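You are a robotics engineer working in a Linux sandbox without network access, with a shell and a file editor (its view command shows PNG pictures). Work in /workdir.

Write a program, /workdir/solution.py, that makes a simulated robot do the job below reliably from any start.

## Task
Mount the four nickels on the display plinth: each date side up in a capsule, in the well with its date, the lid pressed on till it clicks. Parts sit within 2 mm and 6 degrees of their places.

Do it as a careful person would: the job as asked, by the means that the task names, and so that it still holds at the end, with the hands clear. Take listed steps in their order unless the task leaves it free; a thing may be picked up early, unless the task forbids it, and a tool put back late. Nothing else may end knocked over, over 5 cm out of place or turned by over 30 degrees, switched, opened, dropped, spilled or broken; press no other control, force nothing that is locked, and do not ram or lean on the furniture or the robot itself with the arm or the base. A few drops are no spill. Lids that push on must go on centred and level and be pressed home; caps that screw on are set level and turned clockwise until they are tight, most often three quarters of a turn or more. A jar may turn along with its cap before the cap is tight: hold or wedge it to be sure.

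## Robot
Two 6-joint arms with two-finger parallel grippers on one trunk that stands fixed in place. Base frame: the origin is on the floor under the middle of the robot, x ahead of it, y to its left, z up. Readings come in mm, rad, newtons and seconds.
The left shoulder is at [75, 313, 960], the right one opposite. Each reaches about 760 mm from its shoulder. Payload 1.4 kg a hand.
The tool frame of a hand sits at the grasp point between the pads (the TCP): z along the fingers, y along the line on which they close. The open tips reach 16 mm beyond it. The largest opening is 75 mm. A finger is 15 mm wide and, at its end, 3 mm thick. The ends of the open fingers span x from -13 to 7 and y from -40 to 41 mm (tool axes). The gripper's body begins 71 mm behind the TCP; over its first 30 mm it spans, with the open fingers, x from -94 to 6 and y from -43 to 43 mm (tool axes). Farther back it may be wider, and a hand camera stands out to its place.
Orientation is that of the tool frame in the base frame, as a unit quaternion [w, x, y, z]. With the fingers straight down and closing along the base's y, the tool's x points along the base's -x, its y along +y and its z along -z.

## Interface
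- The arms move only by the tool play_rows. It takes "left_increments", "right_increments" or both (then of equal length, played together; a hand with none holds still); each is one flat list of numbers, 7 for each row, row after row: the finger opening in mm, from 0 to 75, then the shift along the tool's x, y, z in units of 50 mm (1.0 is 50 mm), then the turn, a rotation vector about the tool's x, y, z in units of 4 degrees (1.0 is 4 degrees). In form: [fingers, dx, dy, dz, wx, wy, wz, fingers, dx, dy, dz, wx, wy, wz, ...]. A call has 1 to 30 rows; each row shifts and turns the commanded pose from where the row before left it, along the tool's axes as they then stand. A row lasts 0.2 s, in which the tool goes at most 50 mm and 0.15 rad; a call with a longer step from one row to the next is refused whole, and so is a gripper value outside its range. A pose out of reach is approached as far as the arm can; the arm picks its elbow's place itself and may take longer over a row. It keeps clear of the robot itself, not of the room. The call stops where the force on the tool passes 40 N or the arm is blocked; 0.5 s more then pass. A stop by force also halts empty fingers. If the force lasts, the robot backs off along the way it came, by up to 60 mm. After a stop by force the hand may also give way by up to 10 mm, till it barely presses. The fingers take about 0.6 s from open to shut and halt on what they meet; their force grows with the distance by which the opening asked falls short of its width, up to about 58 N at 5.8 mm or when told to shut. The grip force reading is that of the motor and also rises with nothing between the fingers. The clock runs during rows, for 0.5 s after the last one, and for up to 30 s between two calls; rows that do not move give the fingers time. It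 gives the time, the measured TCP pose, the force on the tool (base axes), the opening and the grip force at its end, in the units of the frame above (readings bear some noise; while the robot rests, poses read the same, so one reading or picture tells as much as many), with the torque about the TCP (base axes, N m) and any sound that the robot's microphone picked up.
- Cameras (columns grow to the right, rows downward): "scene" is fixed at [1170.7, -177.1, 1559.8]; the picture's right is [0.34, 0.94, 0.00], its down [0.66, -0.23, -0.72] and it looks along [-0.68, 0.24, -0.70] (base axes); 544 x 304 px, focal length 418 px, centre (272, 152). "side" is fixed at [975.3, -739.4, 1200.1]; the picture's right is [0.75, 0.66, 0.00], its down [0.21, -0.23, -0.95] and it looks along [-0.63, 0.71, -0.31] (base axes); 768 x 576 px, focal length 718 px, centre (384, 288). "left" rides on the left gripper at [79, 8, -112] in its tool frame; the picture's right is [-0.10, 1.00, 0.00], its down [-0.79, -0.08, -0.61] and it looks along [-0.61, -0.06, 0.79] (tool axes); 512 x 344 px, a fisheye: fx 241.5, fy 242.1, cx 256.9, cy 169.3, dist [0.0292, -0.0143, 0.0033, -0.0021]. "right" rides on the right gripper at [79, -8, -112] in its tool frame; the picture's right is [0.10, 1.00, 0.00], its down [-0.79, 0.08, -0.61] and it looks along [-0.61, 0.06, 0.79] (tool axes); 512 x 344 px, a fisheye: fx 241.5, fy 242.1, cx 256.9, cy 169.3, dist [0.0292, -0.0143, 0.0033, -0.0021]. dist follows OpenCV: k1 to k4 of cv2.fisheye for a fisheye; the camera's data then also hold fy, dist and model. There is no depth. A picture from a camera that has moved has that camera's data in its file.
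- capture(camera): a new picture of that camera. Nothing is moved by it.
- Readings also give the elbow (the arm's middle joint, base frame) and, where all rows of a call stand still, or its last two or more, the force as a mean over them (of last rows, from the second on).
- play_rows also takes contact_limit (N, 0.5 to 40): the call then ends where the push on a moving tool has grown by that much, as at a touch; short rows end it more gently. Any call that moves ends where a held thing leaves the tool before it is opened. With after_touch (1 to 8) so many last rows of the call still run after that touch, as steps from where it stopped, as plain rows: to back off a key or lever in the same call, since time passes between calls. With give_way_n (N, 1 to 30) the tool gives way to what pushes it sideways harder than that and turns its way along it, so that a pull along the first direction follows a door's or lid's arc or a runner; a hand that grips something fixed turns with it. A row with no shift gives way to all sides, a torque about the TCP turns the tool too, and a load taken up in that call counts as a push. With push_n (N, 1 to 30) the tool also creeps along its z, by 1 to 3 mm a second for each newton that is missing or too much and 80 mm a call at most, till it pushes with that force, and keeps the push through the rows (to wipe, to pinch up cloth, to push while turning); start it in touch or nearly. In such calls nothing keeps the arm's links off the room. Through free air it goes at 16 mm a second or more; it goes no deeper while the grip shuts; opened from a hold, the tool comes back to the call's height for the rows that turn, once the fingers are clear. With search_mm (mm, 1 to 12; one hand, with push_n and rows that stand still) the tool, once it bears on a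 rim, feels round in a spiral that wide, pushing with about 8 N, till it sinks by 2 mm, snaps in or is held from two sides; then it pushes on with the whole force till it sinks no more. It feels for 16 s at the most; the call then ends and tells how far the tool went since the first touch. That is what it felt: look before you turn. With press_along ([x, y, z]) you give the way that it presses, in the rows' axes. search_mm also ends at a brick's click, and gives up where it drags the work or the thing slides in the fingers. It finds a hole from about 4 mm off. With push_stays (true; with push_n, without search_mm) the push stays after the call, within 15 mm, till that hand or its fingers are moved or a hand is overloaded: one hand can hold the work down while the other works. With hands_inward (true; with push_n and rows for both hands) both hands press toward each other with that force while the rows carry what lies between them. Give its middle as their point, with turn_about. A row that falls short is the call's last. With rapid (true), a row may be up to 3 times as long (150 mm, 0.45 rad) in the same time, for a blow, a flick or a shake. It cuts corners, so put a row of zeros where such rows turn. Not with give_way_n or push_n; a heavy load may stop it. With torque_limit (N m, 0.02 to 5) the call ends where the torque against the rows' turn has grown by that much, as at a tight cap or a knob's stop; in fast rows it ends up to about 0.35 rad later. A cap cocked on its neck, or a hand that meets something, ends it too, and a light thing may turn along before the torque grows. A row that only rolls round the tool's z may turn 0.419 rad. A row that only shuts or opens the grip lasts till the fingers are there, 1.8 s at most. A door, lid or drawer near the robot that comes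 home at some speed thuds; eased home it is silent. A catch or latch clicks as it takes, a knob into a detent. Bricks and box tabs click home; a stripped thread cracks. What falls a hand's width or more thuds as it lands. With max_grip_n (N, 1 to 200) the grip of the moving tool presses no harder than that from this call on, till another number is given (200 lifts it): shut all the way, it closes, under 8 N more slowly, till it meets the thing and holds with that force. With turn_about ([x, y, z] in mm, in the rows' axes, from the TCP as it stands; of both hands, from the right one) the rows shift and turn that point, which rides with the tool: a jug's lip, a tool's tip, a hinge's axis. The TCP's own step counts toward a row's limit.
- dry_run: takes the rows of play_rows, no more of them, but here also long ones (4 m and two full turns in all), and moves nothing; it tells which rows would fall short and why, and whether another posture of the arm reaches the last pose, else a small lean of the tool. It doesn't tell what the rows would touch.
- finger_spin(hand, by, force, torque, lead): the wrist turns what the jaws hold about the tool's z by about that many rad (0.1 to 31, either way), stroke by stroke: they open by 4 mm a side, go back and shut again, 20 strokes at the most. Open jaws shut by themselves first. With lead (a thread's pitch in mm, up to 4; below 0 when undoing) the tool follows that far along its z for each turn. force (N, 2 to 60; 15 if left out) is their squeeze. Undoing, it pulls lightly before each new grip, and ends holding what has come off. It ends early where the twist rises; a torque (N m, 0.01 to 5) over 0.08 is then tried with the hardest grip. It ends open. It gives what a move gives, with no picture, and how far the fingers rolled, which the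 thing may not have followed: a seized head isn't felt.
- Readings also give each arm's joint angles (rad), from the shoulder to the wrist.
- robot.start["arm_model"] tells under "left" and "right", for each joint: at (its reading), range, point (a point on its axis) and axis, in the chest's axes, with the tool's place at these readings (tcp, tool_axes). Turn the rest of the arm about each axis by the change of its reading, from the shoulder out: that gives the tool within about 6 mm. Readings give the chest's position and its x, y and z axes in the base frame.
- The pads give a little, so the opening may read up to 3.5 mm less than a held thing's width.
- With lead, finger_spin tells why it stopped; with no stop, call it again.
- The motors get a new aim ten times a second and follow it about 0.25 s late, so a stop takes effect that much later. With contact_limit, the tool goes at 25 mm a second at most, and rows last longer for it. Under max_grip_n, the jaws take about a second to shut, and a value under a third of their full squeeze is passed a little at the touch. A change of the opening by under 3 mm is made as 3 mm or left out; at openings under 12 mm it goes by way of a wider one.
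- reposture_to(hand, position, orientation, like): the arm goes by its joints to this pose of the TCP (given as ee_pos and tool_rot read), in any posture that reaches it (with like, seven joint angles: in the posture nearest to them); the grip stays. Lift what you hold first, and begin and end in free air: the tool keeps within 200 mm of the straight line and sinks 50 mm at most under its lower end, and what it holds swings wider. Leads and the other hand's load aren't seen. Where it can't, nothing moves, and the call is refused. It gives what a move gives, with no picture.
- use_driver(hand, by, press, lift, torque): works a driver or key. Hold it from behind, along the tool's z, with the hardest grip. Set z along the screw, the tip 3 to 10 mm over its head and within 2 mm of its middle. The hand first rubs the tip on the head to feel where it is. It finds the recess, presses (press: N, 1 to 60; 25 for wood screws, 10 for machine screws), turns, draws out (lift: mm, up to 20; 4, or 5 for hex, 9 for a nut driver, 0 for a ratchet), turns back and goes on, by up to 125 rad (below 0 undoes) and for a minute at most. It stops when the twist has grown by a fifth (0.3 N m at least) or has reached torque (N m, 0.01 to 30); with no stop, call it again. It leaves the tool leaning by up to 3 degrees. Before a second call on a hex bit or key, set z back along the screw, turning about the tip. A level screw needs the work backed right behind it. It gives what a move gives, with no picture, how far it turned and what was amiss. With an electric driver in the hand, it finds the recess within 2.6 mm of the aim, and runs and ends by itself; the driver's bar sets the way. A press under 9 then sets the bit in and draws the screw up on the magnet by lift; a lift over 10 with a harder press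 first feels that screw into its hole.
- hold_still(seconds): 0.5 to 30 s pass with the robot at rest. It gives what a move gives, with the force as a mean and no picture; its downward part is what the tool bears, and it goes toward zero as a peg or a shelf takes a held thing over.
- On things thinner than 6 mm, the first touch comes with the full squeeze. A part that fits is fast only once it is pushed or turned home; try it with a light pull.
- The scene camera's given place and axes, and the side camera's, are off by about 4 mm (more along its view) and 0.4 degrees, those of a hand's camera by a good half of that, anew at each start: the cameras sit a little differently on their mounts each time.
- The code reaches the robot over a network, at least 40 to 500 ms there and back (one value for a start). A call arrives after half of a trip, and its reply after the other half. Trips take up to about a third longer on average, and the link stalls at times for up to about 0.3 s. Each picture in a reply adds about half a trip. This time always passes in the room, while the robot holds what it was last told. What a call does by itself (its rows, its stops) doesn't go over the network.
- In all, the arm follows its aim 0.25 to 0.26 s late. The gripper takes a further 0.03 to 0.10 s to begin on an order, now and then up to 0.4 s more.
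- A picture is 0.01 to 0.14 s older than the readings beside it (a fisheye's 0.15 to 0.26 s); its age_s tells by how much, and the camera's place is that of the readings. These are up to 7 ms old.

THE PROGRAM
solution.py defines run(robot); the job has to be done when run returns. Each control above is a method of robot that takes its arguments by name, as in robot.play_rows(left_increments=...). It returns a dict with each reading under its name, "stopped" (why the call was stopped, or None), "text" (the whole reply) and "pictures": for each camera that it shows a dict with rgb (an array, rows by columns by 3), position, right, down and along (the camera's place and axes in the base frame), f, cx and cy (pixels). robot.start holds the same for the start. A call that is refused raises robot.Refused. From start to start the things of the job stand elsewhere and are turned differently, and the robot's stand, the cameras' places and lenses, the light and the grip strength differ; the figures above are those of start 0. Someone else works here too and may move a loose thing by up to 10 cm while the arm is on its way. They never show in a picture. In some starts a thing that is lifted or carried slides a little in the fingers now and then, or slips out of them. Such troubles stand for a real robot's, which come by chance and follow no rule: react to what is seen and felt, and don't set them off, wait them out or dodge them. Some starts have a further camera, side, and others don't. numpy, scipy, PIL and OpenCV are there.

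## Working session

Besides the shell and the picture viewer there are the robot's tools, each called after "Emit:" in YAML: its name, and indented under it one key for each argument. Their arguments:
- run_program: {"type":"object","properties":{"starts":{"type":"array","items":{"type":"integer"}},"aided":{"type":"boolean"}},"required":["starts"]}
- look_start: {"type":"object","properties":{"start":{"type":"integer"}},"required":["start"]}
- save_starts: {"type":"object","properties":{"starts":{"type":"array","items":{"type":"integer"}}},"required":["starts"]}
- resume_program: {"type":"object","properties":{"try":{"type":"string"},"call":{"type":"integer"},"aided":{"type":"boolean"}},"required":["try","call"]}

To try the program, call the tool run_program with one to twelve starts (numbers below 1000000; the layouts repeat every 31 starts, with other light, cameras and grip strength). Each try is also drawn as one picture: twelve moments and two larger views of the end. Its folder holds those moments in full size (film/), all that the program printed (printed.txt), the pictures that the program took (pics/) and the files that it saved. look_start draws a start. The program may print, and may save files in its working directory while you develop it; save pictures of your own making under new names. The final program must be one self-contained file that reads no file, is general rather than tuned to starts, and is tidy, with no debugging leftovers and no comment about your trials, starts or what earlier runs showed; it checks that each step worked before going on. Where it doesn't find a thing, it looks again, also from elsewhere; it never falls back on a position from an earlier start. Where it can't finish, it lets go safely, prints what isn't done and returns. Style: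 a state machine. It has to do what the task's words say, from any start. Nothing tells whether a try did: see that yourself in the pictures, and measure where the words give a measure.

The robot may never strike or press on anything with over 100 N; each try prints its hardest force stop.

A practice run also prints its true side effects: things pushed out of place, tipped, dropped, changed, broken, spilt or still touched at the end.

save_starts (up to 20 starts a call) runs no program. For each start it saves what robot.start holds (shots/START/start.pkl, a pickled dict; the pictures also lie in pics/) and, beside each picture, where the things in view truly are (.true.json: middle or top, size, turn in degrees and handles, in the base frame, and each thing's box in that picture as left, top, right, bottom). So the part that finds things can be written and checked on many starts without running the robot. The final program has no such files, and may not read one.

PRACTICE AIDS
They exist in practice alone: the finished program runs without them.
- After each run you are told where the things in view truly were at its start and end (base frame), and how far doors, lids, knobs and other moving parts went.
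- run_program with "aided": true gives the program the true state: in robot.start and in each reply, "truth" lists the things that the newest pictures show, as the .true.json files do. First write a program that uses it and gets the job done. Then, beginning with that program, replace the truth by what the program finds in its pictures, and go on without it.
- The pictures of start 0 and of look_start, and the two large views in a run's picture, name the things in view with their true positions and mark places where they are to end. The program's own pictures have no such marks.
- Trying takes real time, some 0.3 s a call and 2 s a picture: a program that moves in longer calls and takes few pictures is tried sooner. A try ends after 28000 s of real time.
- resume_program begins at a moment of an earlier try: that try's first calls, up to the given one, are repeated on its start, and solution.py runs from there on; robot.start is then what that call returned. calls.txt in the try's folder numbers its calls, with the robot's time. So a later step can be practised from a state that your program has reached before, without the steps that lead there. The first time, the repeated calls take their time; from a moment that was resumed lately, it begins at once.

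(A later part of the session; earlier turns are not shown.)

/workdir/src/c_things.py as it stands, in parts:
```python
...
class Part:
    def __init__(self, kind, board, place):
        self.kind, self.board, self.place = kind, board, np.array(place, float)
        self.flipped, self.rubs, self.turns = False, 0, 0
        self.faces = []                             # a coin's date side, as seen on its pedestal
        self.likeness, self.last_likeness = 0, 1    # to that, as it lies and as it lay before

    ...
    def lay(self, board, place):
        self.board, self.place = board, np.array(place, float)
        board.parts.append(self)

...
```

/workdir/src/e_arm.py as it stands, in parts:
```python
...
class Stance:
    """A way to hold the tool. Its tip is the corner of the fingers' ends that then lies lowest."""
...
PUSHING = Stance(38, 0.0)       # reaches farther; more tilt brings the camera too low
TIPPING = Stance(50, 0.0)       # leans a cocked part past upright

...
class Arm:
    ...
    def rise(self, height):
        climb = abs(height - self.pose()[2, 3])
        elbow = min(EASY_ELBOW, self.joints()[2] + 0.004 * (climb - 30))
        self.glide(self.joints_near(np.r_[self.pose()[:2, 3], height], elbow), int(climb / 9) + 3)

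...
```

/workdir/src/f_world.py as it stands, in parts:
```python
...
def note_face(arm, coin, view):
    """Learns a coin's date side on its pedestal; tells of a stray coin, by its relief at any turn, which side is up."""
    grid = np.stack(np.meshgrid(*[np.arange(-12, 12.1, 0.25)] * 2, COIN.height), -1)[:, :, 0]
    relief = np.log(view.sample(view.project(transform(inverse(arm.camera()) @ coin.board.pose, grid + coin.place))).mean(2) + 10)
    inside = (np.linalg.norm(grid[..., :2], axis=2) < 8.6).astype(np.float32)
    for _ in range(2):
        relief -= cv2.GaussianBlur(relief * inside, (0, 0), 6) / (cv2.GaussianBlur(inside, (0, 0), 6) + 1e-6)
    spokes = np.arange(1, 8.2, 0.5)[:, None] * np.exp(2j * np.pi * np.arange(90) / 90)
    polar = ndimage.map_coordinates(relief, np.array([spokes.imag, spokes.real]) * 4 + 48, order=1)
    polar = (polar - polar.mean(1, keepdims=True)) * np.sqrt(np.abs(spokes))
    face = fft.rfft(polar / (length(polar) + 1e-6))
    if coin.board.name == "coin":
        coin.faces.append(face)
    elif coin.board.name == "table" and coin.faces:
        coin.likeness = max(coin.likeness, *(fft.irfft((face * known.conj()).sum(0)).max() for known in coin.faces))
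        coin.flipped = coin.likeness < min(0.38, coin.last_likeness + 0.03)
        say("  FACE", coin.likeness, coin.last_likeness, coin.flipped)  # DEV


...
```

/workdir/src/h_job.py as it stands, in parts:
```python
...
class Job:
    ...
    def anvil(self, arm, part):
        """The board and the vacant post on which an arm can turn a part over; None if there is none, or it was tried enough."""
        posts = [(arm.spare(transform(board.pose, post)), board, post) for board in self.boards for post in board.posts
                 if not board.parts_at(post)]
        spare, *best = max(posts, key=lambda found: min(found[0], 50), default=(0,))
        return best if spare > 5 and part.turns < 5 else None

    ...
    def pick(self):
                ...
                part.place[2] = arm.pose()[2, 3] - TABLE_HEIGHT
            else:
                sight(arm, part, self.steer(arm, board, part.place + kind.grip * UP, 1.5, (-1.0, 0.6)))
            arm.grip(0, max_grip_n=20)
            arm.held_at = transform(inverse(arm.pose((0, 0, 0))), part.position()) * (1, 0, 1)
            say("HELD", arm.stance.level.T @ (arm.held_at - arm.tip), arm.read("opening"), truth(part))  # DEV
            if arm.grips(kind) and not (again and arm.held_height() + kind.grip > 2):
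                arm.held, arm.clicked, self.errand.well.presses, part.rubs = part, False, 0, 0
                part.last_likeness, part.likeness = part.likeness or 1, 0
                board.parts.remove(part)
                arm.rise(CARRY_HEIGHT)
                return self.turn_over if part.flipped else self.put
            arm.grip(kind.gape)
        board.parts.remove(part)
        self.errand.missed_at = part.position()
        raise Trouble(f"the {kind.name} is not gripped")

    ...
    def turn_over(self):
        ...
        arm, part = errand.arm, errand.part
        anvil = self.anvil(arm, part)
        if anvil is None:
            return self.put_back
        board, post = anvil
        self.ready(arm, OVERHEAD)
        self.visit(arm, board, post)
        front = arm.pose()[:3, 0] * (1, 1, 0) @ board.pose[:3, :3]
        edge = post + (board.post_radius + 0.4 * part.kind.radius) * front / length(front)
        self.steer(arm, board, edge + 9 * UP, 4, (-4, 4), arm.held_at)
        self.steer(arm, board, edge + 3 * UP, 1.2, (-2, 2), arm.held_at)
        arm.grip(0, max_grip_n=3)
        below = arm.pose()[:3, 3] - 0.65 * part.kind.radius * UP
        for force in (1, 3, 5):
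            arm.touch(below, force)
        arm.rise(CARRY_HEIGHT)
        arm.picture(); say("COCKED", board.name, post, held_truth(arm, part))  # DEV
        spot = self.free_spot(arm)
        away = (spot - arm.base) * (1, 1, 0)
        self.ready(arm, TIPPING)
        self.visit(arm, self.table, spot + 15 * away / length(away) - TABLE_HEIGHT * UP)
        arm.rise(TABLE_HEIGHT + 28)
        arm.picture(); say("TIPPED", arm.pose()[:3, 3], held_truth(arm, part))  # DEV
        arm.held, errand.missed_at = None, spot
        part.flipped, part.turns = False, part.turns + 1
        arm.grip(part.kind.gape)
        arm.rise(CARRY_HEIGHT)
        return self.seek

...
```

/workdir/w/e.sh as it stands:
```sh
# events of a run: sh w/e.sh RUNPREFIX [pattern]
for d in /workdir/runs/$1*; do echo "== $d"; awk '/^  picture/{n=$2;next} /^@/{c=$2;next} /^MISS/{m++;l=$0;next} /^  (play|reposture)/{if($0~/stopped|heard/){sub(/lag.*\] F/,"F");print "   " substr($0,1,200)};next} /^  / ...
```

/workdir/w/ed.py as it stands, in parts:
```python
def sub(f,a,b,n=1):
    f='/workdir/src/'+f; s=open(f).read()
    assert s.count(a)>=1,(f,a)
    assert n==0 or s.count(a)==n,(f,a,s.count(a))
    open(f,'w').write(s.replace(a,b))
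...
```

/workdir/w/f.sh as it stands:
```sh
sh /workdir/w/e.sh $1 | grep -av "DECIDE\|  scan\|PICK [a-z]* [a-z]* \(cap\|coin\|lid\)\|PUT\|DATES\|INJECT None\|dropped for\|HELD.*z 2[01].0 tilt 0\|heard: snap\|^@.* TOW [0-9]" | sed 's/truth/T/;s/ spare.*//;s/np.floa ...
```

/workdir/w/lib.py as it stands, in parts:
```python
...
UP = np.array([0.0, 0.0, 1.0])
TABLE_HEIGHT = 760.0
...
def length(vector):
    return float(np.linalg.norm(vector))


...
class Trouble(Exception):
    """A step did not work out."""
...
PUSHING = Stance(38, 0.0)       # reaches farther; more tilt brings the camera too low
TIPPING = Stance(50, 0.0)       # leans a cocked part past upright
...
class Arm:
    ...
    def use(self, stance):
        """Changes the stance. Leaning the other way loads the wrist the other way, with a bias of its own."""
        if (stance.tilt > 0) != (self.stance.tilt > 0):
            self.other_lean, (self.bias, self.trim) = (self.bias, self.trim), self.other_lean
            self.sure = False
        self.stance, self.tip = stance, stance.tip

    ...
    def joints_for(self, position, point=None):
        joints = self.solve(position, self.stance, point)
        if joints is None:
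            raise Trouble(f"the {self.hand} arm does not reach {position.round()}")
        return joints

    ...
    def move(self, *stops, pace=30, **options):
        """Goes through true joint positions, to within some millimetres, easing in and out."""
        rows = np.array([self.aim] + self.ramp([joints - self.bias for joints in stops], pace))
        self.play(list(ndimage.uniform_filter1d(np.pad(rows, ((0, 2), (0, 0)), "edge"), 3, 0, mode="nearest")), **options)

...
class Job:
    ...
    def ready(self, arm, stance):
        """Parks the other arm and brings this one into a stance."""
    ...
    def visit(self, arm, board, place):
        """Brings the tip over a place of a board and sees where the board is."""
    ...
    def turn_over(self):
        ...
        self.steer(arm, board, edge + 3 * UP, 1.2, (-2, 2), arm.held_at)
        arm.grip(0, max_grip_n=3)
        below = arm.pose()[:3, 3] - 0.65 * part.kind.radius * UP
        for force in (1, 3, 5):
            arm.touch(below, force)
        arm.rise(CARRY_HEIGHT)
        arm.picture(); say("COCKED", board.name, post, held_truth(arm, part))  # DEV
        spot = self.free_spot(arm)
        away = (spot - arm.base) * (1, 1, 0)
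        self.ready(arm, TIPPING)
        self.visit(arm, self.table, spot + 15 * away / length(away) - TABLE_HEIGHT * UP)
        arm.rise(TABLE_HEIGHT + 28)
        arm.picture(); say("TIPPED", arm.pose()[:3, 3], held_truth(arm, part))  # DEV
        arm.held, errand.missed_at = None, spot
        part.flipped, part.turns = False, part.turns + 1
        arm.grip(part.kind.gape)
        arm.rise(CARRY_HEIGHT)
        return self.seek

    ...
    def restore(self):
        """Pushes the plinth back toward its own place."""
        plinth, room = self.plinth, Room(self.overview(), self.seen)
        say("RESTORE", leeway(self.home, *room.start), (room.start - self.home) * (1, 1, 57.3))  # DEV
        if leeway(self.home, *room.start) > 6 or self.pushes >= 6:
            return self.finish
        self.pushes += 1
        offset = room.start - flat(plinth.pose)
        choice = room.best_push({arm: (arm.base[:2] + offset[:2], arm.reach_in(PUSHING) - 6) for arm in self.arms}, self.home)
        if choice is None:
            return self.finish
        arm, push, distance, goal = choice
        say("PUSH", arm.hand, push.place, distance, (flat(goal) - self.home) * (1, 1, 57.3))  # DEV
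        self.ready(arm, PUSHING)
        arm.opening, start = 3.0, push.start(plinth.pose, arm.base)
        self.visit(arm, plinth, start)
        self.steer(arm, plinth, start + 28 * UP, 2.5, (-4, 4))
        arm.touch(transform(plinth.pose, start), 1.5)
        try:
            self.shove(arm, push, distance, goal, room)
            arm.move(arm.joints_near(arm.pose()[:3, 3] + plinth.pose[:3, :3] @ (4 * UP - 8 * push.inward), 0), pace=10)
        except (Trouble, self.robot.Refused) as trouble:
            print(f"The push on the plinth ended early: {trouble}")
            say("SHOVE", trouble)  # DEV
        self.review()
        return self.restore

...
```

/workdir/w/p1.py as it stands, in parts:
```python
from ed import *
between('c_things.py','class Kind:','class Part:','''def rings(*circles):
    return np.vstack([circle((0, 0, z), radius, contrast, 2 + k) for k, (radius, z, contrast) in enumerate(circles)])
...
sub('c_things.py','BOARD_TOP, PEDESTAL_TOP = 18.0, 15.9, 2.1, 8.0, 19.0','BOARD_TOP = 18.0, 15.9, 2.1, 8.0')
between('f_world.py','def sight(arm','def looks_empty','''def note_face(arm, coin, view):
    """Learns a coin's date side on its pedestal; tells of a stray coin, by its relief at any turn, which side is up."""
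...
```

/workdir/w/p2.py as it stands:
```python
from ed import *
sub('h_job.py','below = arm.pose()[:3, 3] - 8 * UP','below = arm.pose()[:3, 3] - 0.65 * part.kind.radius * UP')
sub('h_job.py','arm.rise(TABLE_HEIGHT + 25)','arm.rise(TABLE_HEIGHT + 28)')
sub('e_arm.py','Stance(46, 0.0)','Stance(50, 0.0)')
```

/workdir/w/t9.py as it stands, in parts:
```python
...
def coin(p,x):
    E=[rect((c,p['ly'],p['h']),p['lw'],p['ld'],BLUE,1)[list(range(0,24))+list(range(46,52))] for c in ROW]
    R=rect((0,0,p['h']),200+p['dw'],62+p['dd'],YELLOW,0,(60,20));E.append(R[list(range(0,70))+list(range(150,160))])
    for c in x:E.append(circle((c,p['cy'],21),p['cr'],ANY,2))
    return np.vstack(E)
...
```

```bash
cd /workdir; python w/ev.py 047; sh w/e.sh 047 "FACE\|TIPPED\|FOUND\|HELD.*truth [a-z ]*\[\|TROUBLE" | grep -av "put flip" | sed 's/truth//;s/\(\.[0-9][0-9]\)[0-9]*/\1/g' | awk '/==/{print;next} /FACE/{f=f" "$3;next} /TIPPED/{printf "%s tip %s | ", $1, $(NF-0)~/]/?$8:$8;next} /FOUND/{printf "found t%s | ", $NF;next} /HELD/{sub(/.*HELD/,"");print "faces" f " ->" $0;f="";next} {print}' | sed 's/\[[-0-9. ]*\] [0-9.]* //' | cut -c1-170
```

```text
047_start497 12 ['old', 'dar', 'shi', 'mod'] max off 1.4 []
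047_start500 12 ['old', 'dar', 'shi', 'mod'] max off 1.8 []
047_start512 12 ['old', 'dar', 'shi', 'mod'] max off 1.4 [((3, 2), ('lid', np.float64(0.8815342102267716), 22.0, 0))]
047_start520 12 ['old', 'dar', 'shi', 'mod'] max off 1.2 [((1, 1), ('dar', np.float64(1.2255477229317835), 19.0, 180))]
== /workdir/runs/047_start497
@42/23 tip 805.0], | found t0 | faces ->  coin capsule [550.0, -217.0, 763.0] tilt 0
@124/52 tip 804.0], | found t180 | faces 0.26 0.26 ->  dark war nickel [503.0, -227.0, 761.0] tilt 180
@180/74 TROUBLE turn_over the lid board is not seen steadily
@225/85 tip 803.0], | found t0 | faces 0.55 0.61 ->  dark war nickel [506.0, -228.0, 761.0] tilt 0
@315/112 tip 804.0], | found t180 | faces ->  capsule lid [505.0, -228.0, 762.0] tilt 180
@357/128 tip 799.0], | found t180 | faces ->  capsule lid [600.0, -218.0, 762.0] tilt 180
@416/145 tip 802.0], | found t180 | faces ->  capsule lid [557.0, -220.0, 762.0] tilt 180
@466/164 tip 802.0], | found t0 | faces ->  capsule lid [522.0, -223.0, 762.0] tilt 0
@573/198 tip 798.0], | found t180 | faces 0.28 0.31 ->  shiny nickel [574.0, -155.0, 761.0] tilt 180
@629/217 tip 798.0], | found t0 | faces 0.59 0.59 ->  shiny nickel [506.0, -229.0, 761.0] tilt 0
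@761/257 tip 800.0], | found t180 | faces 0.33 0.33 ->  old nickel [491.0, 171.0, 761.0] tilt 180
@805/270 tip 799.0], | found t0 | faces 0.8 0.83 ->  old nickel [396.0, 88.0, 761.0] tilt 0
@891/298 tip 798.0], | found t180 | faces 0.25 0.29 ->  modern nickel [490.0, 162.0, 761.0] tilt 180
@977/320 tip 797.0], | found t0 | faces 0.72 0.8 ->  modern nickel [389.0, 89.0, 761.0] tilt 0
== /workdir/runs/047_start500
@92/39 tip 799.0], | found t180 | faces ->  coin capsule [384.0, 136.0, 763.0] tilt 180
@133/52 tip 798.0], | found t0 | faces ->  coin capsule [558.0, 35.0, 763.0] tilt 0
@200/72 tip 798.0], | found t180 | faces 0.23 0.29 ->  modern nickel [373.0, 143.0, 761.0] tilt 180
@242/86 tip 799.0], | found t0 | faces 0.43 0.55 ->  modern nickel [466.0, 48.0, 761.0] tilt 0
@312/107 tip 800.0], | found t180 | faces ->  capsule lid [378.0, 136.0, 762.0] tilt 180
@356/120 tip 797.0], | found t180 | faces ->  capsule lid [405.0, 177.0, 762.0] tilt 180
@407/136 tip 795.0], | found t0 | faces ->  capsule lid [468.0, -161.0, 762.0] tilt 0
@534/173 tip 799.0], | found t180 | faces 0.28 0.28 ->  old nickel [379.0, 132.0, 761.0] tilt 180
@576/186 tip -157.0, | found t0 | faces 0.63 0.66 ->  old nickel [466.0, -165.0, 761.0] tilt 0
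@727/231 tip 801.0], | found t180 | faces 0.24 0.25 ->  dark war nickel [377.0, 127.0, 761.0] tilt 180
@772/245 tip 796.0], | found t0 | faces 0.58 0.58 ->  dark war nickel [379.0, 134.0, 761.0] tilt 0
@807/251 TROUBLE pick the coin is not gripped
found t0 | faces 0.58 0.58 ->  dark war nickel [375.0, 144.0, 761.0] tilt 0
@961/298 tip 799.0], | found t180 | faces 0.32 0.32 ->  shiny nickel [375.0, 132.0, 761.0] tilt 180
@1004/311 tip 792.0], | found t0 | faces 0.67 0.67 ->  shiny nickel [476.0, -154.0, 761.0] tilt 0
== /workdir/runs/047_start512
@45/26 tip 802.0], | found t0 | faces ->  coin capsule [339.0, -117.0, 763.0] tilt 0
@119/52 tip 799.0], | found t180 | faces 0.26 0.26 ->  modern nickel [476.0, 271.0, 761.0] tilt 180
@169/65 tip 800.0], | found t0 | faces 0.78 0.79 ->  modern nickel [313.0, -89.0, 761.0] tilt 0
@242/88 tip 262.0, | found t180 | faces ->  capsule lid [489.0, 266.0, 762.0] tilt 180
@288/103 tip -122.0, | found t0 | faces ->  capsule lid [314.0, -97.0, 762.0] tilt 0
@401/136 tip 800.0], | found t180 | faces 0.28 0.28 ->  shiny nickel [472.0, 276.0, 761.0] tilt 180
@445/149 tip 799.0], | found t0 | faces 0.63 0.65 ->  shiny nickel [316.0, -87.0, 761.0] tilt 0
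@572/187 tip 800.0], | found t180 | faces 0.21 ->  dark war nickel [472.0, 276.0, 761.0] tilt 180
@625/207 tip 798.0], | found t0 | faces 0.69 0.69 ->  dark war nickel [322.0, -91.0, 761.0] tilt 0
@749/247 tip 799.0], | found t180 | faces 0.31 0.31 ->  old nickel [315.0, -87.0, 761.0] tilt 180
@794/260 tip 797.0], | found t0 | faces 0.43 0.6 ->  old nickel [476.0, 277.0, 761.0] tilt 0
== /workdir/runs/047_start520
@45/27 tip 797.0], | found t180 | faces ->  coin capsule [551.0, 336.0, 763.0] tilt 180
@94/42 tip 796.0], | found t0 | faces ->  coin capsule [517.0, 280.0, 763.0] tilt 0
@163/63 tip 798.0], | found t180 | faces 0.24 0.24 ->  modern nickel [533.0, 336.0, 761.0] tilt 180
@207/68 TROUBLE turn_over stopped in row 15 (left hand): the held thing left the tool; the commanded pose is now the measured one
found t180 | faces 0.2 0.24 0.24 ->  modern nickel [467.0, 143.0, 761.0] tilt 180
@239/84 tip 796.0], | found t0 | faces 0.6 0.6 ->  modern nickel [540.0, 337.0, 761.0] tilt 0
@309/108 tip 798.0], | found t180 | faces ->  capsule lid [512.0, 279.0, 762.0] tilt 180
@354/122 tip 796.0], | found t0 | faces ->  capsule lid [534.0, 337.0, 762.0] tilt 0
@464/158 tip 283.0, | found t180 | faces 0.27 0.27 ->  shiny nickel [519.0, 284.0, 761.0] tilt 180
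@509/168 TROUBLE turn_over stopped in row 9 (left hand): the held thing left the tool; the commanded pose is now the measured one
found t0 | faces 0.35 0.37 0.38 0.38 ->  shiny nickel [402.0, 311.0, 769.0] tilt 0
@671/219 tip 799.0], | found t180 | faces 0.21 0.25 ->  dark war nickel [534.0, 332.0, 761.0] tilt 180
@709/227 TROUBLE pick stopped in row 6 (left hand): the held thing left the tool; the commanded pose is now the measured one
found t180 | faces 0.35 0.35 ->  dark war nickel [530.0, 335.0, 761.0] tilt 180
@812/266 tip 797.0], | found t180 | faces 0.27 0.27 ->  old nickel [517.0, 287.0, 761.0] tilt 180
@855/279 tip 795.0], | found t0 | faces 0.42 0.45 ->  old nickel [555.0, 339.0, 761.0] tilt 0
```

```bash
cd /workdir; sh w/e.sh 047 "COCKED" | awk '{printf "%s %s | ", $3, $0~/==/?"\n":""; if(match($0,/\], [0-9]+\)/))printf "%s; ", substr($0,RSTART+3,RLENGTH-4)}'; echo; grep -an "heard" runs/047_start512/out.txt | cut -c1-200; n=$(grep -an "heard" runs/047_start512/out.txt | head -1 | cut -d: -f1); sed -n "$((n-22)),$((n+14))p" runs/047_start512/out.txt | grep -av "locate\|picture" | sed 's/  */ /g' | cut -c1-170
```

```text
 
 | capsule  | 25; coin  | 45; coin  | 140; coin  | 137; coin  | 19; coin  | 155; coin  | 156; coin  | 155; coin  | 45; coin  | 136; coin  | 44; coin  | 138; coin  | 44; coin  | 138;  
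 | capsule  | 26; capsule  | 159; coin  | 41; coin  | 133; coin  | 20; coin  | 157; coin  | 153; coin  | 43; coin  | 135; coin  | 49; coin  | 137; coin  | 44; coin  | 136;  
 | capsule  | 24; coin  | 40; coin  | 139; coin  | 31; coin  | 140; coin  | 43; coin  | 141; coin  | 43; coin  | 148; coin  | 38; coin  | 138;  
 | capsule  | 24; capsule  | 159; coin  | 44; coin  | 141; coin  | 30; coin  | 146; coin  | 41; coin  | 135; coin  | 44; coin  | 41; coin  | 138; 
794:  play l 684.4 tip [470.03  13.84 780.51] lag [-2.3  6.3  2.4  1.9 -3.1  0. ] F [0.8, -0.9, 0.3] op 45.1 0.0  heard: snap
1216:  play l 1022.7 tip [478.45  66.01 778.57] lag [-12.8  82.5  42.8  59.9 -99.6   2.2] F [-3.2, -0.3, 14.5] op 2.6 0.1  heard: snap
1693:  play l 1371.7 tip [486.38 117.96 778.37] lag [-14.7  81.4  38.5  61.  -96.9  -0. ] F [-1.7, -0.5, 13.5] op 2.2 0.2  heard: snap
2207:  play l 1779.0 tip [490.57 169.59 778.35] lag [-10.5  78.5  37.8  61.3 -97.8   4. ] F [-2.0, -0.3, 14.0] op 2.6 0.1  heard: snap
MISS [ 2.08 -0.17 2.52]
 play l 667.2 tip [469.8 12.23 782.4 ] lag [-0.1 7.6 6.4 -7.2 1.5 2. ] F [-2.4, 2.6, 1.4] op 34.0 17.2 
MISS [1.72 0.67 2.4 ]
 play l 670.4 tip [469.07 13.64 781.01] lag [-1.4 6.1 4.2 -6.8 -3.4 -5. ] F [1.0, -1.3, 0.7] op 34.0 17.5 
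MISS [ 0.45 -0.29 1.01]
MISS [ 1.02 -0.57 0.99]
 play l 673.7 tip [469.29 14.18 780.64] lag [-2. 6.6 0.9 -2.8 -3.9 -3. ] F [-3.4, 3.3, 1.0] op 34.0 17.4 
MISS [ 0.32 -0.37 0.65]
MISS [ 0.92 -0.26 0.97]
 play l 676.9 tip [470.79 14.35 780.97] lag [ 0.1 6.6 1.7 0.3 -3.2 5. ] F [-3.0, 2.2, 1.0] op 34.0 17.5 
MISS [0.09 1. 0.98]
 play l 680.1 tip [469.64 12.53 781.09] lag [-3.2 6.5 3.4 -0.6 -1.2 5. ] F [-1.7, 1.6, 0.8] op 34.0 17.6 
MISS [2.08 0.19 1.1 ]
 play l 683.3 tip [470.56 14.03 781.21] lag [-0.7 7.3 3.3 0.2 -1. 0.1] F [0.5, -0.5, 1.0] op 34.0 17.2 
MISS [0.44 0.83 1.22]
MISS [0.91 0.41 0.94]
 play l 684.4 tip [470.03 13.84 780.51] lag [-2.3 6.3 2.4 1.9 -3.1 0. ] F [0.8, -0.9, 0.3] op 45.1 0.0 heard: snap
 play l 686.3 tip [468.18 14.63 797.92] lag [ -2.9 -0.1 -10. 6.3 -3.9 0.1] F [-0.6, 0.8, -0.6] op 45.1 0.1 
@ 357 check
 sight lid 48 1.0 [0.88 0.03] [0.31 0. ] -> [76.08 12.55 18.5 ]
CHECK lid True [0.88 0.03 0. ] truth capsule lid z 22.0 tilt 0 [1.1 0. ]
DECIDE [589, 588] [132, 122, 108, 89]
@ 358 press
 play l 690.0 tip [470.72 15.68 789.65] lag [ 0. -1.6 2.1 -2. 3.6 4.1] F [-1.0, 0.7, -0.6] op 3.0 0.0 
MISS [-0.87 -1.41 -3.85]
 play l 693.2 tip [472.04 15.24 792.48] lag [-0.3 -4.6 7. -6.2 -0.5 -0. ] F [-1.8, 2.6, -0.5] op 3.0 0.1 
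MISS [-0.66 -0.03 -1.02]
```

```bash
cd /workdir/w; cat > p3.py <<'E'
from ed import *
sub('h_job.py','board.post_radius + 0.4 * part.kind.radius','board.post_radius + 4.5')
sub('h_job.py','arm.rise(TABLE_HEIGHT + 28)','arm.rise(TABLE_HEIGHT + 32)')
sub('e_arm.py','Stance(50, 0.0)','Stance(54, 0.0)')
sub('h_job.py','''                part.last_likeness, part.likeness = part.likeness or 1, 0
''','')
sub('h_job.py','''        part.flipped, part.turns = False, part.turns + 1
''','''        part.flipped, part.turns, part.other_likeness = False, part.turns + 1, part.likeness
''')
sub('h_job.py','part.turns < 5','part.turns < 6')
sub('c_things.py','''        self.likeness, self.last_likeness = 0, 1    # to that, as it lies and as it lay before''','''        self.likeness, self.other_likeness = 0, 1   # to that, as it lies and before it was turned over''')
sub('c_things.py','''        self.board, self.place = board, np.array(place, float)
        board.parts''','''        self.board, self.place, self.likeness = board, np.array(place, float), 0
        board.parts''')
sub('f_world.py','min(0.38, coin.last_likeness + 0.03)','min(0.4, coin.other_likeness + 0.14 - 0.04 * coin.turns)')
sub('f_world.py','coin.last_likeness, coin.flipped','coin.other_likeness, coin.flipped')
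E
python p3.py; cd ..; sh w/e.sh 047_start497 | grep -a -B12 -A3 "not seen steadily" | cut -c1-150; awk '/^@ 180/,/TROUBLE turn_over/' runs/047_start497/out.txt | grep -av picture | sed 's/  */ /g;s/lag.*//' | tail -32 | cut -c1-140
```

```text
@158/57 FOUND [495.7 -228.9 0.1] truth dark war nickel [503.0, -227.0, 761.0] tilt 180
@158/57 DECIDE [588, 584] [80, 56, 66, 91]
@171/57 PICK coin right table [495.7 -228.9 0.1] spare 142.96
@171/58  scan 0.44 [496.45 -228.15 0.1 ]
@171/58  sides 0.9
@171/59  sides 0.98 (2 [1.09 -0.67 -0. ])
@171/59  FACE 0.26 1 True
@171/60  sides 0.98 (2 [-0.1 0.72 0.17])
@171/60  FACE 0.26 1 True
@171/60 HELD [-0.15 0. 0.17] 19.8 truth dark war nickel [503.0, -227.0, 761.0] tilt 180
@180/64 COCKED coin [75. 12. 19.] ([360.0, -65.0, 811.0], 140) (9 [0.11 0.16 -1.72])
@180/64 FREE [516.11 -237.21 760. ] 73.89 124.01
@180/74 TROUBLE turn_over the lid board is not seen steadily
@225/79 COCKED coin [75. 12. 19.] ([359.0, -66.0, 812.0], 137) (6 [-0.21 -0.15 -0.87])
@225/79 FREE [516.61 -236.91 760. ] 73.89 123.48
@225/85 TIPPED [528.58 -232.61 786.46] ([537.0, -223.0, 803.0], 62)
 surprise [-13.25 -1.29 0.47] [-0.88 -1.48 -0.58] False
 play r 390.9 tip [ 376.76 -208.35 809.19] 
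 locate lid 127 0.49 [-3.74 2.3 4.92] [-1.38 0.53 -0.57] [-0.06 0. 0.03 0. ]
 surprise [10.31 1.85 -4.94] [0.78 1.26 0.57] False
 play r 394.2 tip [ 375.34 -208.37 887.89] 
 play r 396.4 tip [ 381.99 -275.77 909.08] 
 locate lid 94 0.78 [ 0.32 -0.41 -0.38] [-0.18 0.51 -0.53] [-0.13 0. 0.06 0. ]
 surprise [-0.46 -0.25 0.38] [0.53 0.09 0.53] False
 play r 399.7 tip [ 377.03 -209.32 808.96] 
 locate lid 127 0.49 [-2.77 3.45 5.3 ] [-1.32 0.24 0.08] [-0.08 0. 0.02 0. ]
 surprise [11.29 0.63 -5.37] [ 0.48 1.25 -0.08] False
 play r 403.3 tip [ 375.74 -210.46 888.6 ] 
 play r 405.4 tip [ 380.09 -276.64 908.59] 
 restless
 play r 406.7 tip [ 380.09 -276.72 908.59] 
 locate lid 100 0.79 [-0.49 2. -0.09] [-0.02 -0.04 -1.03] [-0.11 0. 0.04 0. ]
 surprise [0.83 0.18 0.09] [-0.03 0.03 0.03] False
 play r 410.1 tip [ 379.32 -208.74 809.35] 
 locate lid 123 0.48 [-1.92 2.99 4.06] [-1.15 0.3 0.16] [-0.07 0. -0.01 0. ]
 surprise [10.72 -0.14 -4.11] [ 0.5 1.07 -0.16] False
 play r 413.4 tip [ 378.58 -210.12 887.57] 
 play r 415.5 tip [ 383.61 -275.22 911.68] 
 locate lid 87 0.8 [ 0.05 0.68 -0.58] [-0.1 0.03 -0.63] [-0.12 0. 0.1 0. ]
 surprise [-0.53 -0.21 0.58] [ 0.05 0.09 -0.37] False
 play r 418.9 tip [ 379.04 -209.1 809.3 ] 
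 locate lid 120 0.47 [-2.92 5.63 5.51] [-1.07 0.19 -0.06] [-0.06 0. 0.05 0. ]
 surprise [10.47 0.37 -5.6 ] [0.39 1.02 0.06] False
 play r 422.2 tip [ 377.68 -210.38 888.73] 
 play r 424.4 tip [ 382.4 -273.39 910.33] 
 locate lid 86 0.75 [ 0.17 -0.97 -0.13] [-0.14 -0.17 1.51] [-0.13 0. 0.11 0. ]
 surprise [1.33 0.14 0.13] [-0.14 0.17 0.49] False
TROUBLE turn_over the lid board is not seen steadily
```

```bash
cd /workdir/w; cat > p4.py <<'E'
from ed import *
sub('h_job.py','''        away = (spot - arm.base) * (1, 1, 0)
        self.ready(arm, TIPPING)
        self.visit(arm, self.table, spot + 15 * away / length(away) - TABLE_HEIGHT * UP)
''','''        self.ready(arm, PUSHING)
        self.visit(arm, self.table, spot - TABLE_HEIGHT * UP)
        arm.use(TIPPING)
        away = (spot - arm.base) * (1, 1, 0)
        arm.move(arm.joints_for(spot + 15 * away / length(away) + 60 * UP))
''')
E
python p4.py; cat > hook.py <<'E'
MAXT=30
def stop(job,state): return False
import lib
DONE=[]
def _inject(job):
    e=job.errand;p=e.part
    if e.board is job.plinth and p not in DONE and sum(q.kind is p.kind for q in DONE)<{'coin':1,'lid':2,'capsule':2}[p.kind.name]:
        DONE.append(p);p.flipped=True;job.setbacks-=1
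        raise Trouble("flip")
    return 0
lib.inject=_inject
E
cd ..; sh w/mk.sh
```

```text
(no output)
```

Emit:
run_program:
  starts: [498,504,513,518]
  aided: true

```text
start 498: the program ran to its end; ended at 2311 s after 1131 calls; force stops 0; side effects: none; picture: runs/048_start498/film.png
truly, at the start (base frame, mm): display plinth middle [673.0, -46.0, 769.0], turned -13.0 degrees; coin capsule middle [427.0, 153.0, 780.0], turned -81.0 degrees; old nickel middle [466.0, -28.0, 780.0], turned -117.0 degrees; coin capsule middle [435.0, 98.0, 780.0], turned -81.0 degrees; dark war nickel middle [472.0, -128.0, 780.0], turned -92.0 degrees; coin capsule middle [486.0, 162.0, 780.0], turned -81.0 degrees; shiny nickel middle [464.0, 22.0, 780.0], turned -67.0 degrees; coin capsule middle [494.0, 107.0, 780.0], turned -81.0 degrees; modern nickel middle [469.0, -78.0, 780.0], turned -42.0 degrees; capsule lid middle [521.0, -215.0, 781.0], turned -106.0 degrees; capsule lid middle [505.0, -269.0, 781.0], turned -106.0 degrees; capsule lid middle [578.0, -232.0, 781.0], turned -106.0 degrees; capsule lid middle [562.0, -286.0, 781.0], turned -106.0 degrees; capsule board middle [460.0, 130.0, 768.0], turned -81.0 degrees; find board middle [456.0, -54.0, 769.0], turned -87.0 degrees; lid board middle [542.0, -251.0, 771.0], turned -106.0 degrees
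truly, at the end (base frame, mm): display plinth middle [652.0, -29.0, 769.0], turned -24.0 degrees; coin capsule middle [588.0, 13.0, 778.0], turned -32.0 degrees; old nickel middle [588.0, 12.0, 779.0], turned -54.0 degrees; coin capsule middle [634.0, -8.0, 778.0], turned -47.0 degrees; dark war nickel middle [633.0, -8.0, 779.0], turned -77.0 degrees; coin capsule middle [679.0, -29.0, 778.0], turned -47.0 degrees; shiny nickel middle [678.0, -29.0, 779.0], turned -18.0 degrees; coin capsule middle [724.0, -49.0, 778.0], turned -47.0 degrees; modern nickel middle [724.0, -49.0, 779.0], turned 6.0 degrees; capsule lid middle [588.0, 13.0, 781.0], turned -30.0 degrees; capsule lid middle [634.0, -8.0, 781.0], turned -24.0 degrees; capsule lid middle [724.0, -49.0, 781.0], turned -39.0 degrees; capsule lid middle [679.0, -29.0, 781.0], turned -30.0 degrees; capsule board middle [460.0, 130.0, 768.0], turned -81.0 degrees; lid board middle [542.0, -251.0, 771.0], turned -106.0 degrees; find board middle [456.0, -54.0, 769.0], turned -87.0 degrees
truly, parts that move: coin case lid turns from 0 (shut) to 105 (open) degrees: -0 at the start, -0 to -0 on the way, -0 at the end; scale power button slides from 0 (shut) to 2 (open) mm: -0 at the start, -0 to -0 on the way, -0 at the end; scale tare button slides from 0 (shut) to 2 (open) mm: -0 at the start, -0 to -0 on the way, -0 at the end
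put flip
put flip
put flip
put flip
put flip
All four nickels are mounted.

start 504: the program ran to its end; ended at 2400 s after 1081 calls; force stops 0; side effects: none; picture: runs/048_start504/film.png
truly, at the start (base frame, mm): display plinth middle [614.0, 29.0, 769.0], turned 9.0 degrees; coin capsule middle [458.0, 244.0, 780.0], turned -107.0 degrees; old nickel middle [462.0, 25.0, 780.0], turned -120.0 degrees; coin capsule middle [442.0, 190.0, 780.0], turned -107.0 degrees; dark war nickel middle [462.0, -75.0, 780.0], turned -95.0 degrees; coin capsule middle [516.0, 226.0, 780.0], turned -107.0 degrees; shiny nickel middle [462.0, 75.0, 780.0], turned -70.0 degrees; coin capsule middle [499.0, 173.0, 780.0], turned -107.0 degrees; modern nickel middle [462.0, -25.0, 780.0], turned -45.0 degrees; capsule lid middle [513.0, -158.0, 781.0], turned -122.0 degrees; capsule lid middle [483.0, -206.0, 781.0], turned -122.0 degrees; capsule lid middle [564.0, -190.0, 781.0], turned -122.0 degrees; capsule lid middle [534.0, -238.0, 781.0], turned -122.0 degrees; capsule board middle [479.0, 208.0, 768.0], turned -107.0 degrees; lid board middle [524.0, -198.0, 771.0], turned -122.0 degrees
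truly, at the end (base frame, mm): display plinth middle [624.0, 29.0, 769.0], turned 22.0 degrees; coin capsule middle [642.0, 49.0, 778.0], turned -150.0 degrees; old nickel middle [551.0, 11.0, 779.0], turned -146.0 degrees; coin capsule middle [688.0, 68.0, 778.0], turned 121.0 degrees; dark war nickel middle [597.0, 30.0, 779.0], turned -114.0 degrees; coin capsule middle [550.0, 12.0, 778.0], turned -165.0 degrees; shiny nickel middle [641.0, 49.0, 779.0], turned -104.0 degrees; coin capsule middle [596.0, 30.0, 778.0], turned -157.0 degrees; modern nickel middle [687.0, 68.0, 779.0], turned -29.0 degrees; capsule lid middle [688.0, 68.0, 781.0], turned -124.0 degrees; capsule lid middle [550.0, 12.0, 781.0], turned -136.0 degrees; capsule lid middle [596.0, 30.0, 781.0], turned -125.0 degrees; capsule lid middle [642.0, 49.0, 781.0], turned -110.0 degrees; capsule board middle [479.0, 208.0, 768.0], turned -107.0 degrees; lid board middle [524.0, -198.0, 771.0], turned -122.0 degrees; find board middle [449.0, 0.0, 769.0], turned -90.0 degrees
truly, parts that move: scale tare button slides from 0 (shut) to 2 (open) mm: -0 at the start, -0 to -0 on the way, -0 at the end; coin case lid turns from 0 (shut) to 105 (open) degrees: -0 at the start, -0 to -0 on the way, -0 at the end; scale power button slides from 0 (shut) to 2 (open) mm: -0 at the start, -0 to -0 on the way, -0 at the end
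put flip
put flip
put flip
put flip
put flip
All four nickels are mounted.

start 513: the program ran to its end; ended at 2913 s after 1234 calls; force stops 0; side effects: find plinth is still touched; picture: runs/048_start513/film.png
truly, at the start (base frame, mm): display plinth middle [559.0, 115.0, 769.0], turned -97.0 degrees; coin capsule middle [481.0, 336.0, 780.0], turned -99.0 degrees; old nickel middle [446.0, 141.0, 780.0], turned -122.0 degrees; coin capsule middle [473.0, 281.0, 780.0], turned -99.0 degrees; dark war nickel middle [443.0, 41.0, 780.0], turned -97.0 degrees; coin capsule middle [540.0, 327.0, 780.0], turned -99.0 degrees; shiny nickel middle [448.0, 191.0, 780.0], turned -72.0 degrees; coin capsule middle [532.0, 272.0, 780.0], turned -99.0 degrees; modern nickel middle [444.0, 91.0, 780.0], turned -47.0 degrees; capsule lid middle [464.0, -110.0, 781.0], turned -55.0 degrees; capsule lid middle [495.0, -156.0, 781.0], turned -55.0 degrees; capsule lid middle [513.0, -75.0, 781.0], turned -55.0 degrees; capsule lid middle [545.0, -121.0, 781.0], turned -55.0 degrees; capsule board middle [506.0, 304.0, 768.0], turned -99.0 degrees; lid board middle [504.0, -116.0, 771.0], turned -55.0 degrees
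truly, at the end (base frame, mm): display plinth middle [563.0, 114.0, 769.0], turned -97.0 degrees; coin capsule middle [571.0, 87.0, 778.0], turned -128.0 degrees; old nickel middle [584.0, 187.0, 779.0], turned -108.0 degrees; coin capsule middle [566.0, 39.0, 778.0], turned -115.0 degrees; dark war nickel middle [578.0, 138.0, 779.0], turned -80.0 degrees; coin capsule middle [584.0, 187.0, 778.0], turned -114.0 degrees; shiny nickel middle [571.0, 87.0, 779.0], turned -75.0 degrees; coin capsule middle [578.0, 137.0, 778.0], turned -111.0 degrees; modern nickel middle [566.0, 39.0, 779.0], turned 40.0 degrees; capsule lid middle [564.0, 38.0, 784.0], turned 36.0 degrees; capsule lid middle [507.0, 120.0, 770.0], turned -8.0 degrees; capsule lid middle [513.0, -75.0, 781.0], turned -55.0 degrees; capsule lid middle [545.0, -121.0, 781.0], turned -55.0 degrees; find board middle [433.0, 117.0, 769.0], turned -92.0 degrees; capsule board middle [506.0, 304.0, 768.0], turned -99.0 degrees; lid board middle [504.0, -116.0, 771.0], turned -55.0 degrees
truly, parts that move: scale tare button slides from 0 (shut) to 2 (open) mm: -0 at the start, -0 to -0 on the way, -0 at the end; coin case lid turns from 0 (shut) to 105 (open) degrees: -0 at the start, -0 to -0 on the way, -0 at the end; scale power button slides from 0 (shut) to 2 (open) mm: -0 at the start, -0 to -0 on the way, -0 at the end
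put flip
put flip
put flip
check the lid is not seen in its place
check the lid does not sit in its place
check the lid is not seen in its place
check the lid does not sit in its place
check the lid is not seen in its place
press the lid does not click
check the lid is not seen in its place
press the lid does not click
put flip
put flip
check the lid is not seen in its place
press the lid does not click
press the lid does not click
check the lid does not sit in its place
pick the lid is not gripped
pick the hand does not settle
pick the hand does not settle
pick the hand does not settle
pick the hand does not settle
pick the hand does not settle
pick the hand does not settle
pick the hand does not settle
pick the hand does not settle
pick the hand does not settle
pick the hand does not settle
pick the hand does not settle
pick the hand does not settle
Not done: well 1 has no lid.
Not done: well 2 has no lid.
Not done: well 3 has no lid.
Not done: well 4 has a lid that is not pressed home.

start 518: the program ran to its end; ended at 2386 s after 1005 calls; force stops 0; side effects: none; picture: runs/048_start518/film.png
truly, at the start (base frame, mm): display plinth middle [464.0, 5.0, 769.0], turned -101.0 degrees; coin capsule middle [381.0, 225.0, 780.0], turned -77.0 degrees; old nickel middle [325.0, 48.0, 780.0], turned -125.0 degrees; coin capsule middle [394.0, 170.0, 780.0], turned -77.0 degrees; dark war nickel middle [317.0, -52.0, 780.0], turned -100.0 degrees; coin capsule middle [440.0, 238.0, 780.0], turned -77.0 degrees; shiny nickel middle [329.0, 98.0, 780.0], turned -75.0 degrees; coin capsule middle [452.0, 184.0, 780.0], turned -77.0 degrees; modern nickel middle [321.0, -2.0, 780.0], turned -50.0 degrees; capsule lid middle [427.0,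 -179.0, 781.0], turned -88.0 degrees; capsule lid middle [429.0, -235.0, 781.0], turned -88.0 degrees; capsule lid middle [487.0, -178.0, 781.0], turned -88.0 degrees; capsule lid middle [489.0, -234.0, 781.0], turned -88.0 degrees; find board middle [311.0, 24.0, 769.0], turned -95.0 degrees; capsule board middle [417.0, 204.0, 768.0], turned -77.0 degrees; lid board middle [458.0, -206.0, 771.0], turned -88.0 degrees
truly, at the end (base frame, mm): display plinth middle [464.0, 5.0, 769.0], turned -101.0 degrees; coin capsule middle [480.0, 28.0, 778.0], turned 89.0 degrees; old nickel middle [325.0, 48.0, 780.0], turned -125.0 degrees; coin capsule middle [471.0, -21.0, 778.0], turned 13.0 degrees; dark war nickel middle [479.0, 28.0, 779.0], turned 67.0 degrees; coin capsule middle [440.0, 239.0, 780.0], turned -77.0 degrees; shiny nickel middle [472.0, -21.0, 779.0], turned -98.0 degrees; coin capsule middle [453.0, 184.0, 780.0], turned -77.0 degrees; modern nickel middle [321.0, -1.0, 780.0], turned -50.0 degrees; capsule lid middle [471.0, -21.0, 781.0], turned -54.0 degrees; capsule lid middle [480.0, 28.0, 781.0], turned -41.0 degrees; capsule lid middle [487.0, -178.0, 781.0], turned -88.0 degrees; capsule lid middle [489.0, -234.0, 781.0], turned -88.0 degrees; capsule board middle [417.0, 204.0, 768.0], turned -77.0 degrees; lid board middle [458.0, -206.0, 771.0], turned -88.0 degrees; find board middle [311.0, 24.0, 769.0], turned -95.0 degrees
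truly, parts that move: coin case lid turns from 0 (shut) to 105 (open) degrees: -0 at the start, -0 to -0 on the way, -0 at the end; scale power button slides from 0 (shut) to 2 (open) mm: -0 at the start, -0 to -0 on the way, -0 at the end; scale tare button slides from 0 (shut) to 2 (open) mm: -0 at the start, -0 to -0 on the way, -0 at the end
put flip
put the hand does not settle
put the hand does not settle
put the hand does not settle
put flip
put flip
pick the hand does not settle
pick the hand does not settle
put flip
put flip
pick the hand does not settle
pick the hand does not settle
pick the hand does not settle
pick the hand does not settle
pick the hand does not settle
pick the hand does not settle
pick the hand does not settle
pick the hand does not settle
pick the hand does not settle
pick the hand does not settle
pick the hand does not settle
pick the hand does not settle
pick the hand does not settle
pick the hand does not settle
pick the hand does not settle
pick the hand does not settle
Not done: well 1 has no capsule.
Not done: well 4 has no capsule.
```

```bash
cd /workdir; python w/ev.py 048; sh w/f.sh 048_start513 150 | grep -av "sides\|FACE\|FREE\|SPOTS" | sed -n '/CHECK lid/,$p' | head -48
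```

```text
048_start498 12 ['old', 'dar', 'shi', 'mod'] max off 1.9 [((1, 1), ('dar', np.float64(1.0503992577267782), 19.0, 180))]
048_start504 12 ['old', 'dar', 'shi', 'mod'] max off 2.1 [((3, 1), ('mod', np.float64(2.055500968406386), 19.0, 180))]
048_start513 10 ['old', 'dar', 'shi', 'mod'] max off 2.5 [((2, 2), ('lid', np.float64(2.4883044919746125), 24.0, 180)), ((3, 1), ('mod', np.float64(1.5258281002076093), 19.0, 180)), ((3, 2), ('lid', np.float64(0.77638692718296), 24.0, 180))]
048_start518 6 ['-', 'dar', 'shi', '-'] max off 1.7 [((1, 1), ('dar', np.float64(1.7212704347288246), 19.0, 180))]
@298/94 CHECK lid False [0. 0. 0.] T lid z 24.0 tilt 180 [-0.7 -1.9]
@298/94 TROUBLE check the lid is not seen in its place
@332/107 CHECK lid True [-0.1 -2.2 0. ] T lid z 24.0 tilt 180 [-0.7 -1.9]
@332/107 TROUBLE check the lid does not sit in its place
@344/108 PICK lid left table [573.1 46.8 18.5 ]
@344/111 HELD [-5.5 0. 0.1] 34.0 T lid [561.0, 40.0, 784.0] tilt 180
@370/116 CHECK lid False [0. 0. 0.] T lid z 24.0 tilt 180 [1.4 -2.6]
@370/116 TROUBLE check the lid is not seen in its place
@404/129 CHECK lid False [0. 0. 0.] T lid z 24.0 tilt 180 [1.4 -2.6]
@404/129 TROUBLE check the lid does not sit in its place
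@416/130 PICK lid left table [576.1 46.8 18.5 ]
@416/133 HELD [-1.7 0. 0.2] 34.2 T lid [561.0, 38.0, 784.0] tilt 180
@446/137 CHECK lid False [0. 0. 0.] T lid z 24.0 tilt 180 [1.5 -3.6]
@446/137 TROUBLE check the lid is not seen in its place
@480/150 CHECK lid False [0. 0. 0.] T lid z 24.0 tilt 180 [1.5 -3.6]
@486/151 PRESS 22 False [-27. 154. 82. 76. -173. 2.] (4 [1.1 -1.0 0.0])
@486/151 TROUBLE press the lid does not click
@504/153 CHECK lid False [0. 0. 0.] T lid z 24.0 tilt 180 [1.4 -2.6]
@504/153 TROUBLE check the lid is not seen in its place
@540/166 CHECK lid False [0. 0. 0.] T lid z 24.0 tilt 180 [1.4 -2.6]
@546/168 PRESS 22 False [-28. 158. 75. 85. -169. 2.] (6 [0.5 -0.7 0.2])
@546/168 TROUBLE press the lid does not click
@575/172 TROUBLE put flip
@576/177 COCKED coin [25. 12. 19.] ([453.0, 99.0, 811.0], 33) (8 [0.1 -0.0 -0.5])
@576/181 TIPPED [456.5 -40.0 791.9] ([445.0, -50.0, 803.0], 112)
@606/183 FOUND [439.8 -24.2 -1.0] T cap [425.0, -30.0, 763.0] tilt 180
@613/183 PICK capsule left table [439.8 -24.2 -1.0]
@613/186 HELD [-2.9 0. 0.2] 30.0 T cap [425.0, -30.0, 763.0] tilt 180
@622/192 COCKED coin [25. 12. 19.] ([452.0, 98.0, 812.0], 153) (9 [-0.5 -0.6 -1.2])
@622/196 TIPPED [498.2 -25.1 791.8] ([485.0, -35.0, 801.0], 74)
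@653/198 FOUND [485.1 -15.3 -3.5] T cap [471.0, -22.0, 763.0] tilt 0
@660/198 PICK capsule left table [485.1 -15.3 -3.5]
@660/201 HELD [-1.7 0. -0. ] 30.4 T cap [471.0, -22.0, 763.0] tilt 0
@679/205 CHECK capsule True [-0.2 0.4 -0. ] T cap z 18.0 tilt 0 [-0.3 0.1] (6 [-0.2 0.3 -0.4])
@698/212  floor 1.0 0.1 137.6 (5 [0.5 -0.0 0.2])
@698/212 CHECK coin True [0.0 -0.0 0. ] T shiny nickel z 19.0 tilt 0 [-0.3 0.1]
@720/219 CHECK capsule True [-0.2 0.0 -0. ] T cap z 18.0 tilt 0 [-0.6 -0. ] (9 [-0.0 0.3 -1.3 ])
@742/227  floor 1.0 0.3 62.4 (9 [-0.0 0.1 0.6])
@742/227 CHECK coin True [0.2 -0.1 0. ] T dark war nickel z 19.0 tilt 0 [-0.6 -0. ]
@767/235 CHECK capsule True [-0.3 -0.2 -0. ] T cap z 18.0 tilt 0 [-0. -0.1] (12 [-0.2 -0.1 0.2])
@785/242  floor 1.0 0.2 104.6 (5 [0.4 0.1 0.4 ])
@785/242 CHECK coin True [-0.0 0.0 0. ] T old nickel z 19.0 tilt 0 [-0. -0.1]
@809/250 CHECK lid True [-0.1 -0.1 0. ] T lid z 18.0 tilt 0 (5 [-0.1 0.0 0.0])
@810/254 HELD [0.0 0. 1.2] 34.2 T lid z 18.0 tilt 0 (7 [1. 0.8 -0.5 ])
@825/254 TROUBLE put flip
@826/258 COCKED coin [-75. 12. 19.] ([455.0, 199.0, 813.0], 21) (4 [0.0 0.5 -0.1])
@826/262 TIPPED [618.3 263.3 791.8] ([612.0, 255.0, 803.0], 98)
@852/264 FOUND [583.1 265.2 10.5] T lid [576.0, 259.0, 762.0] tilt 180
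```

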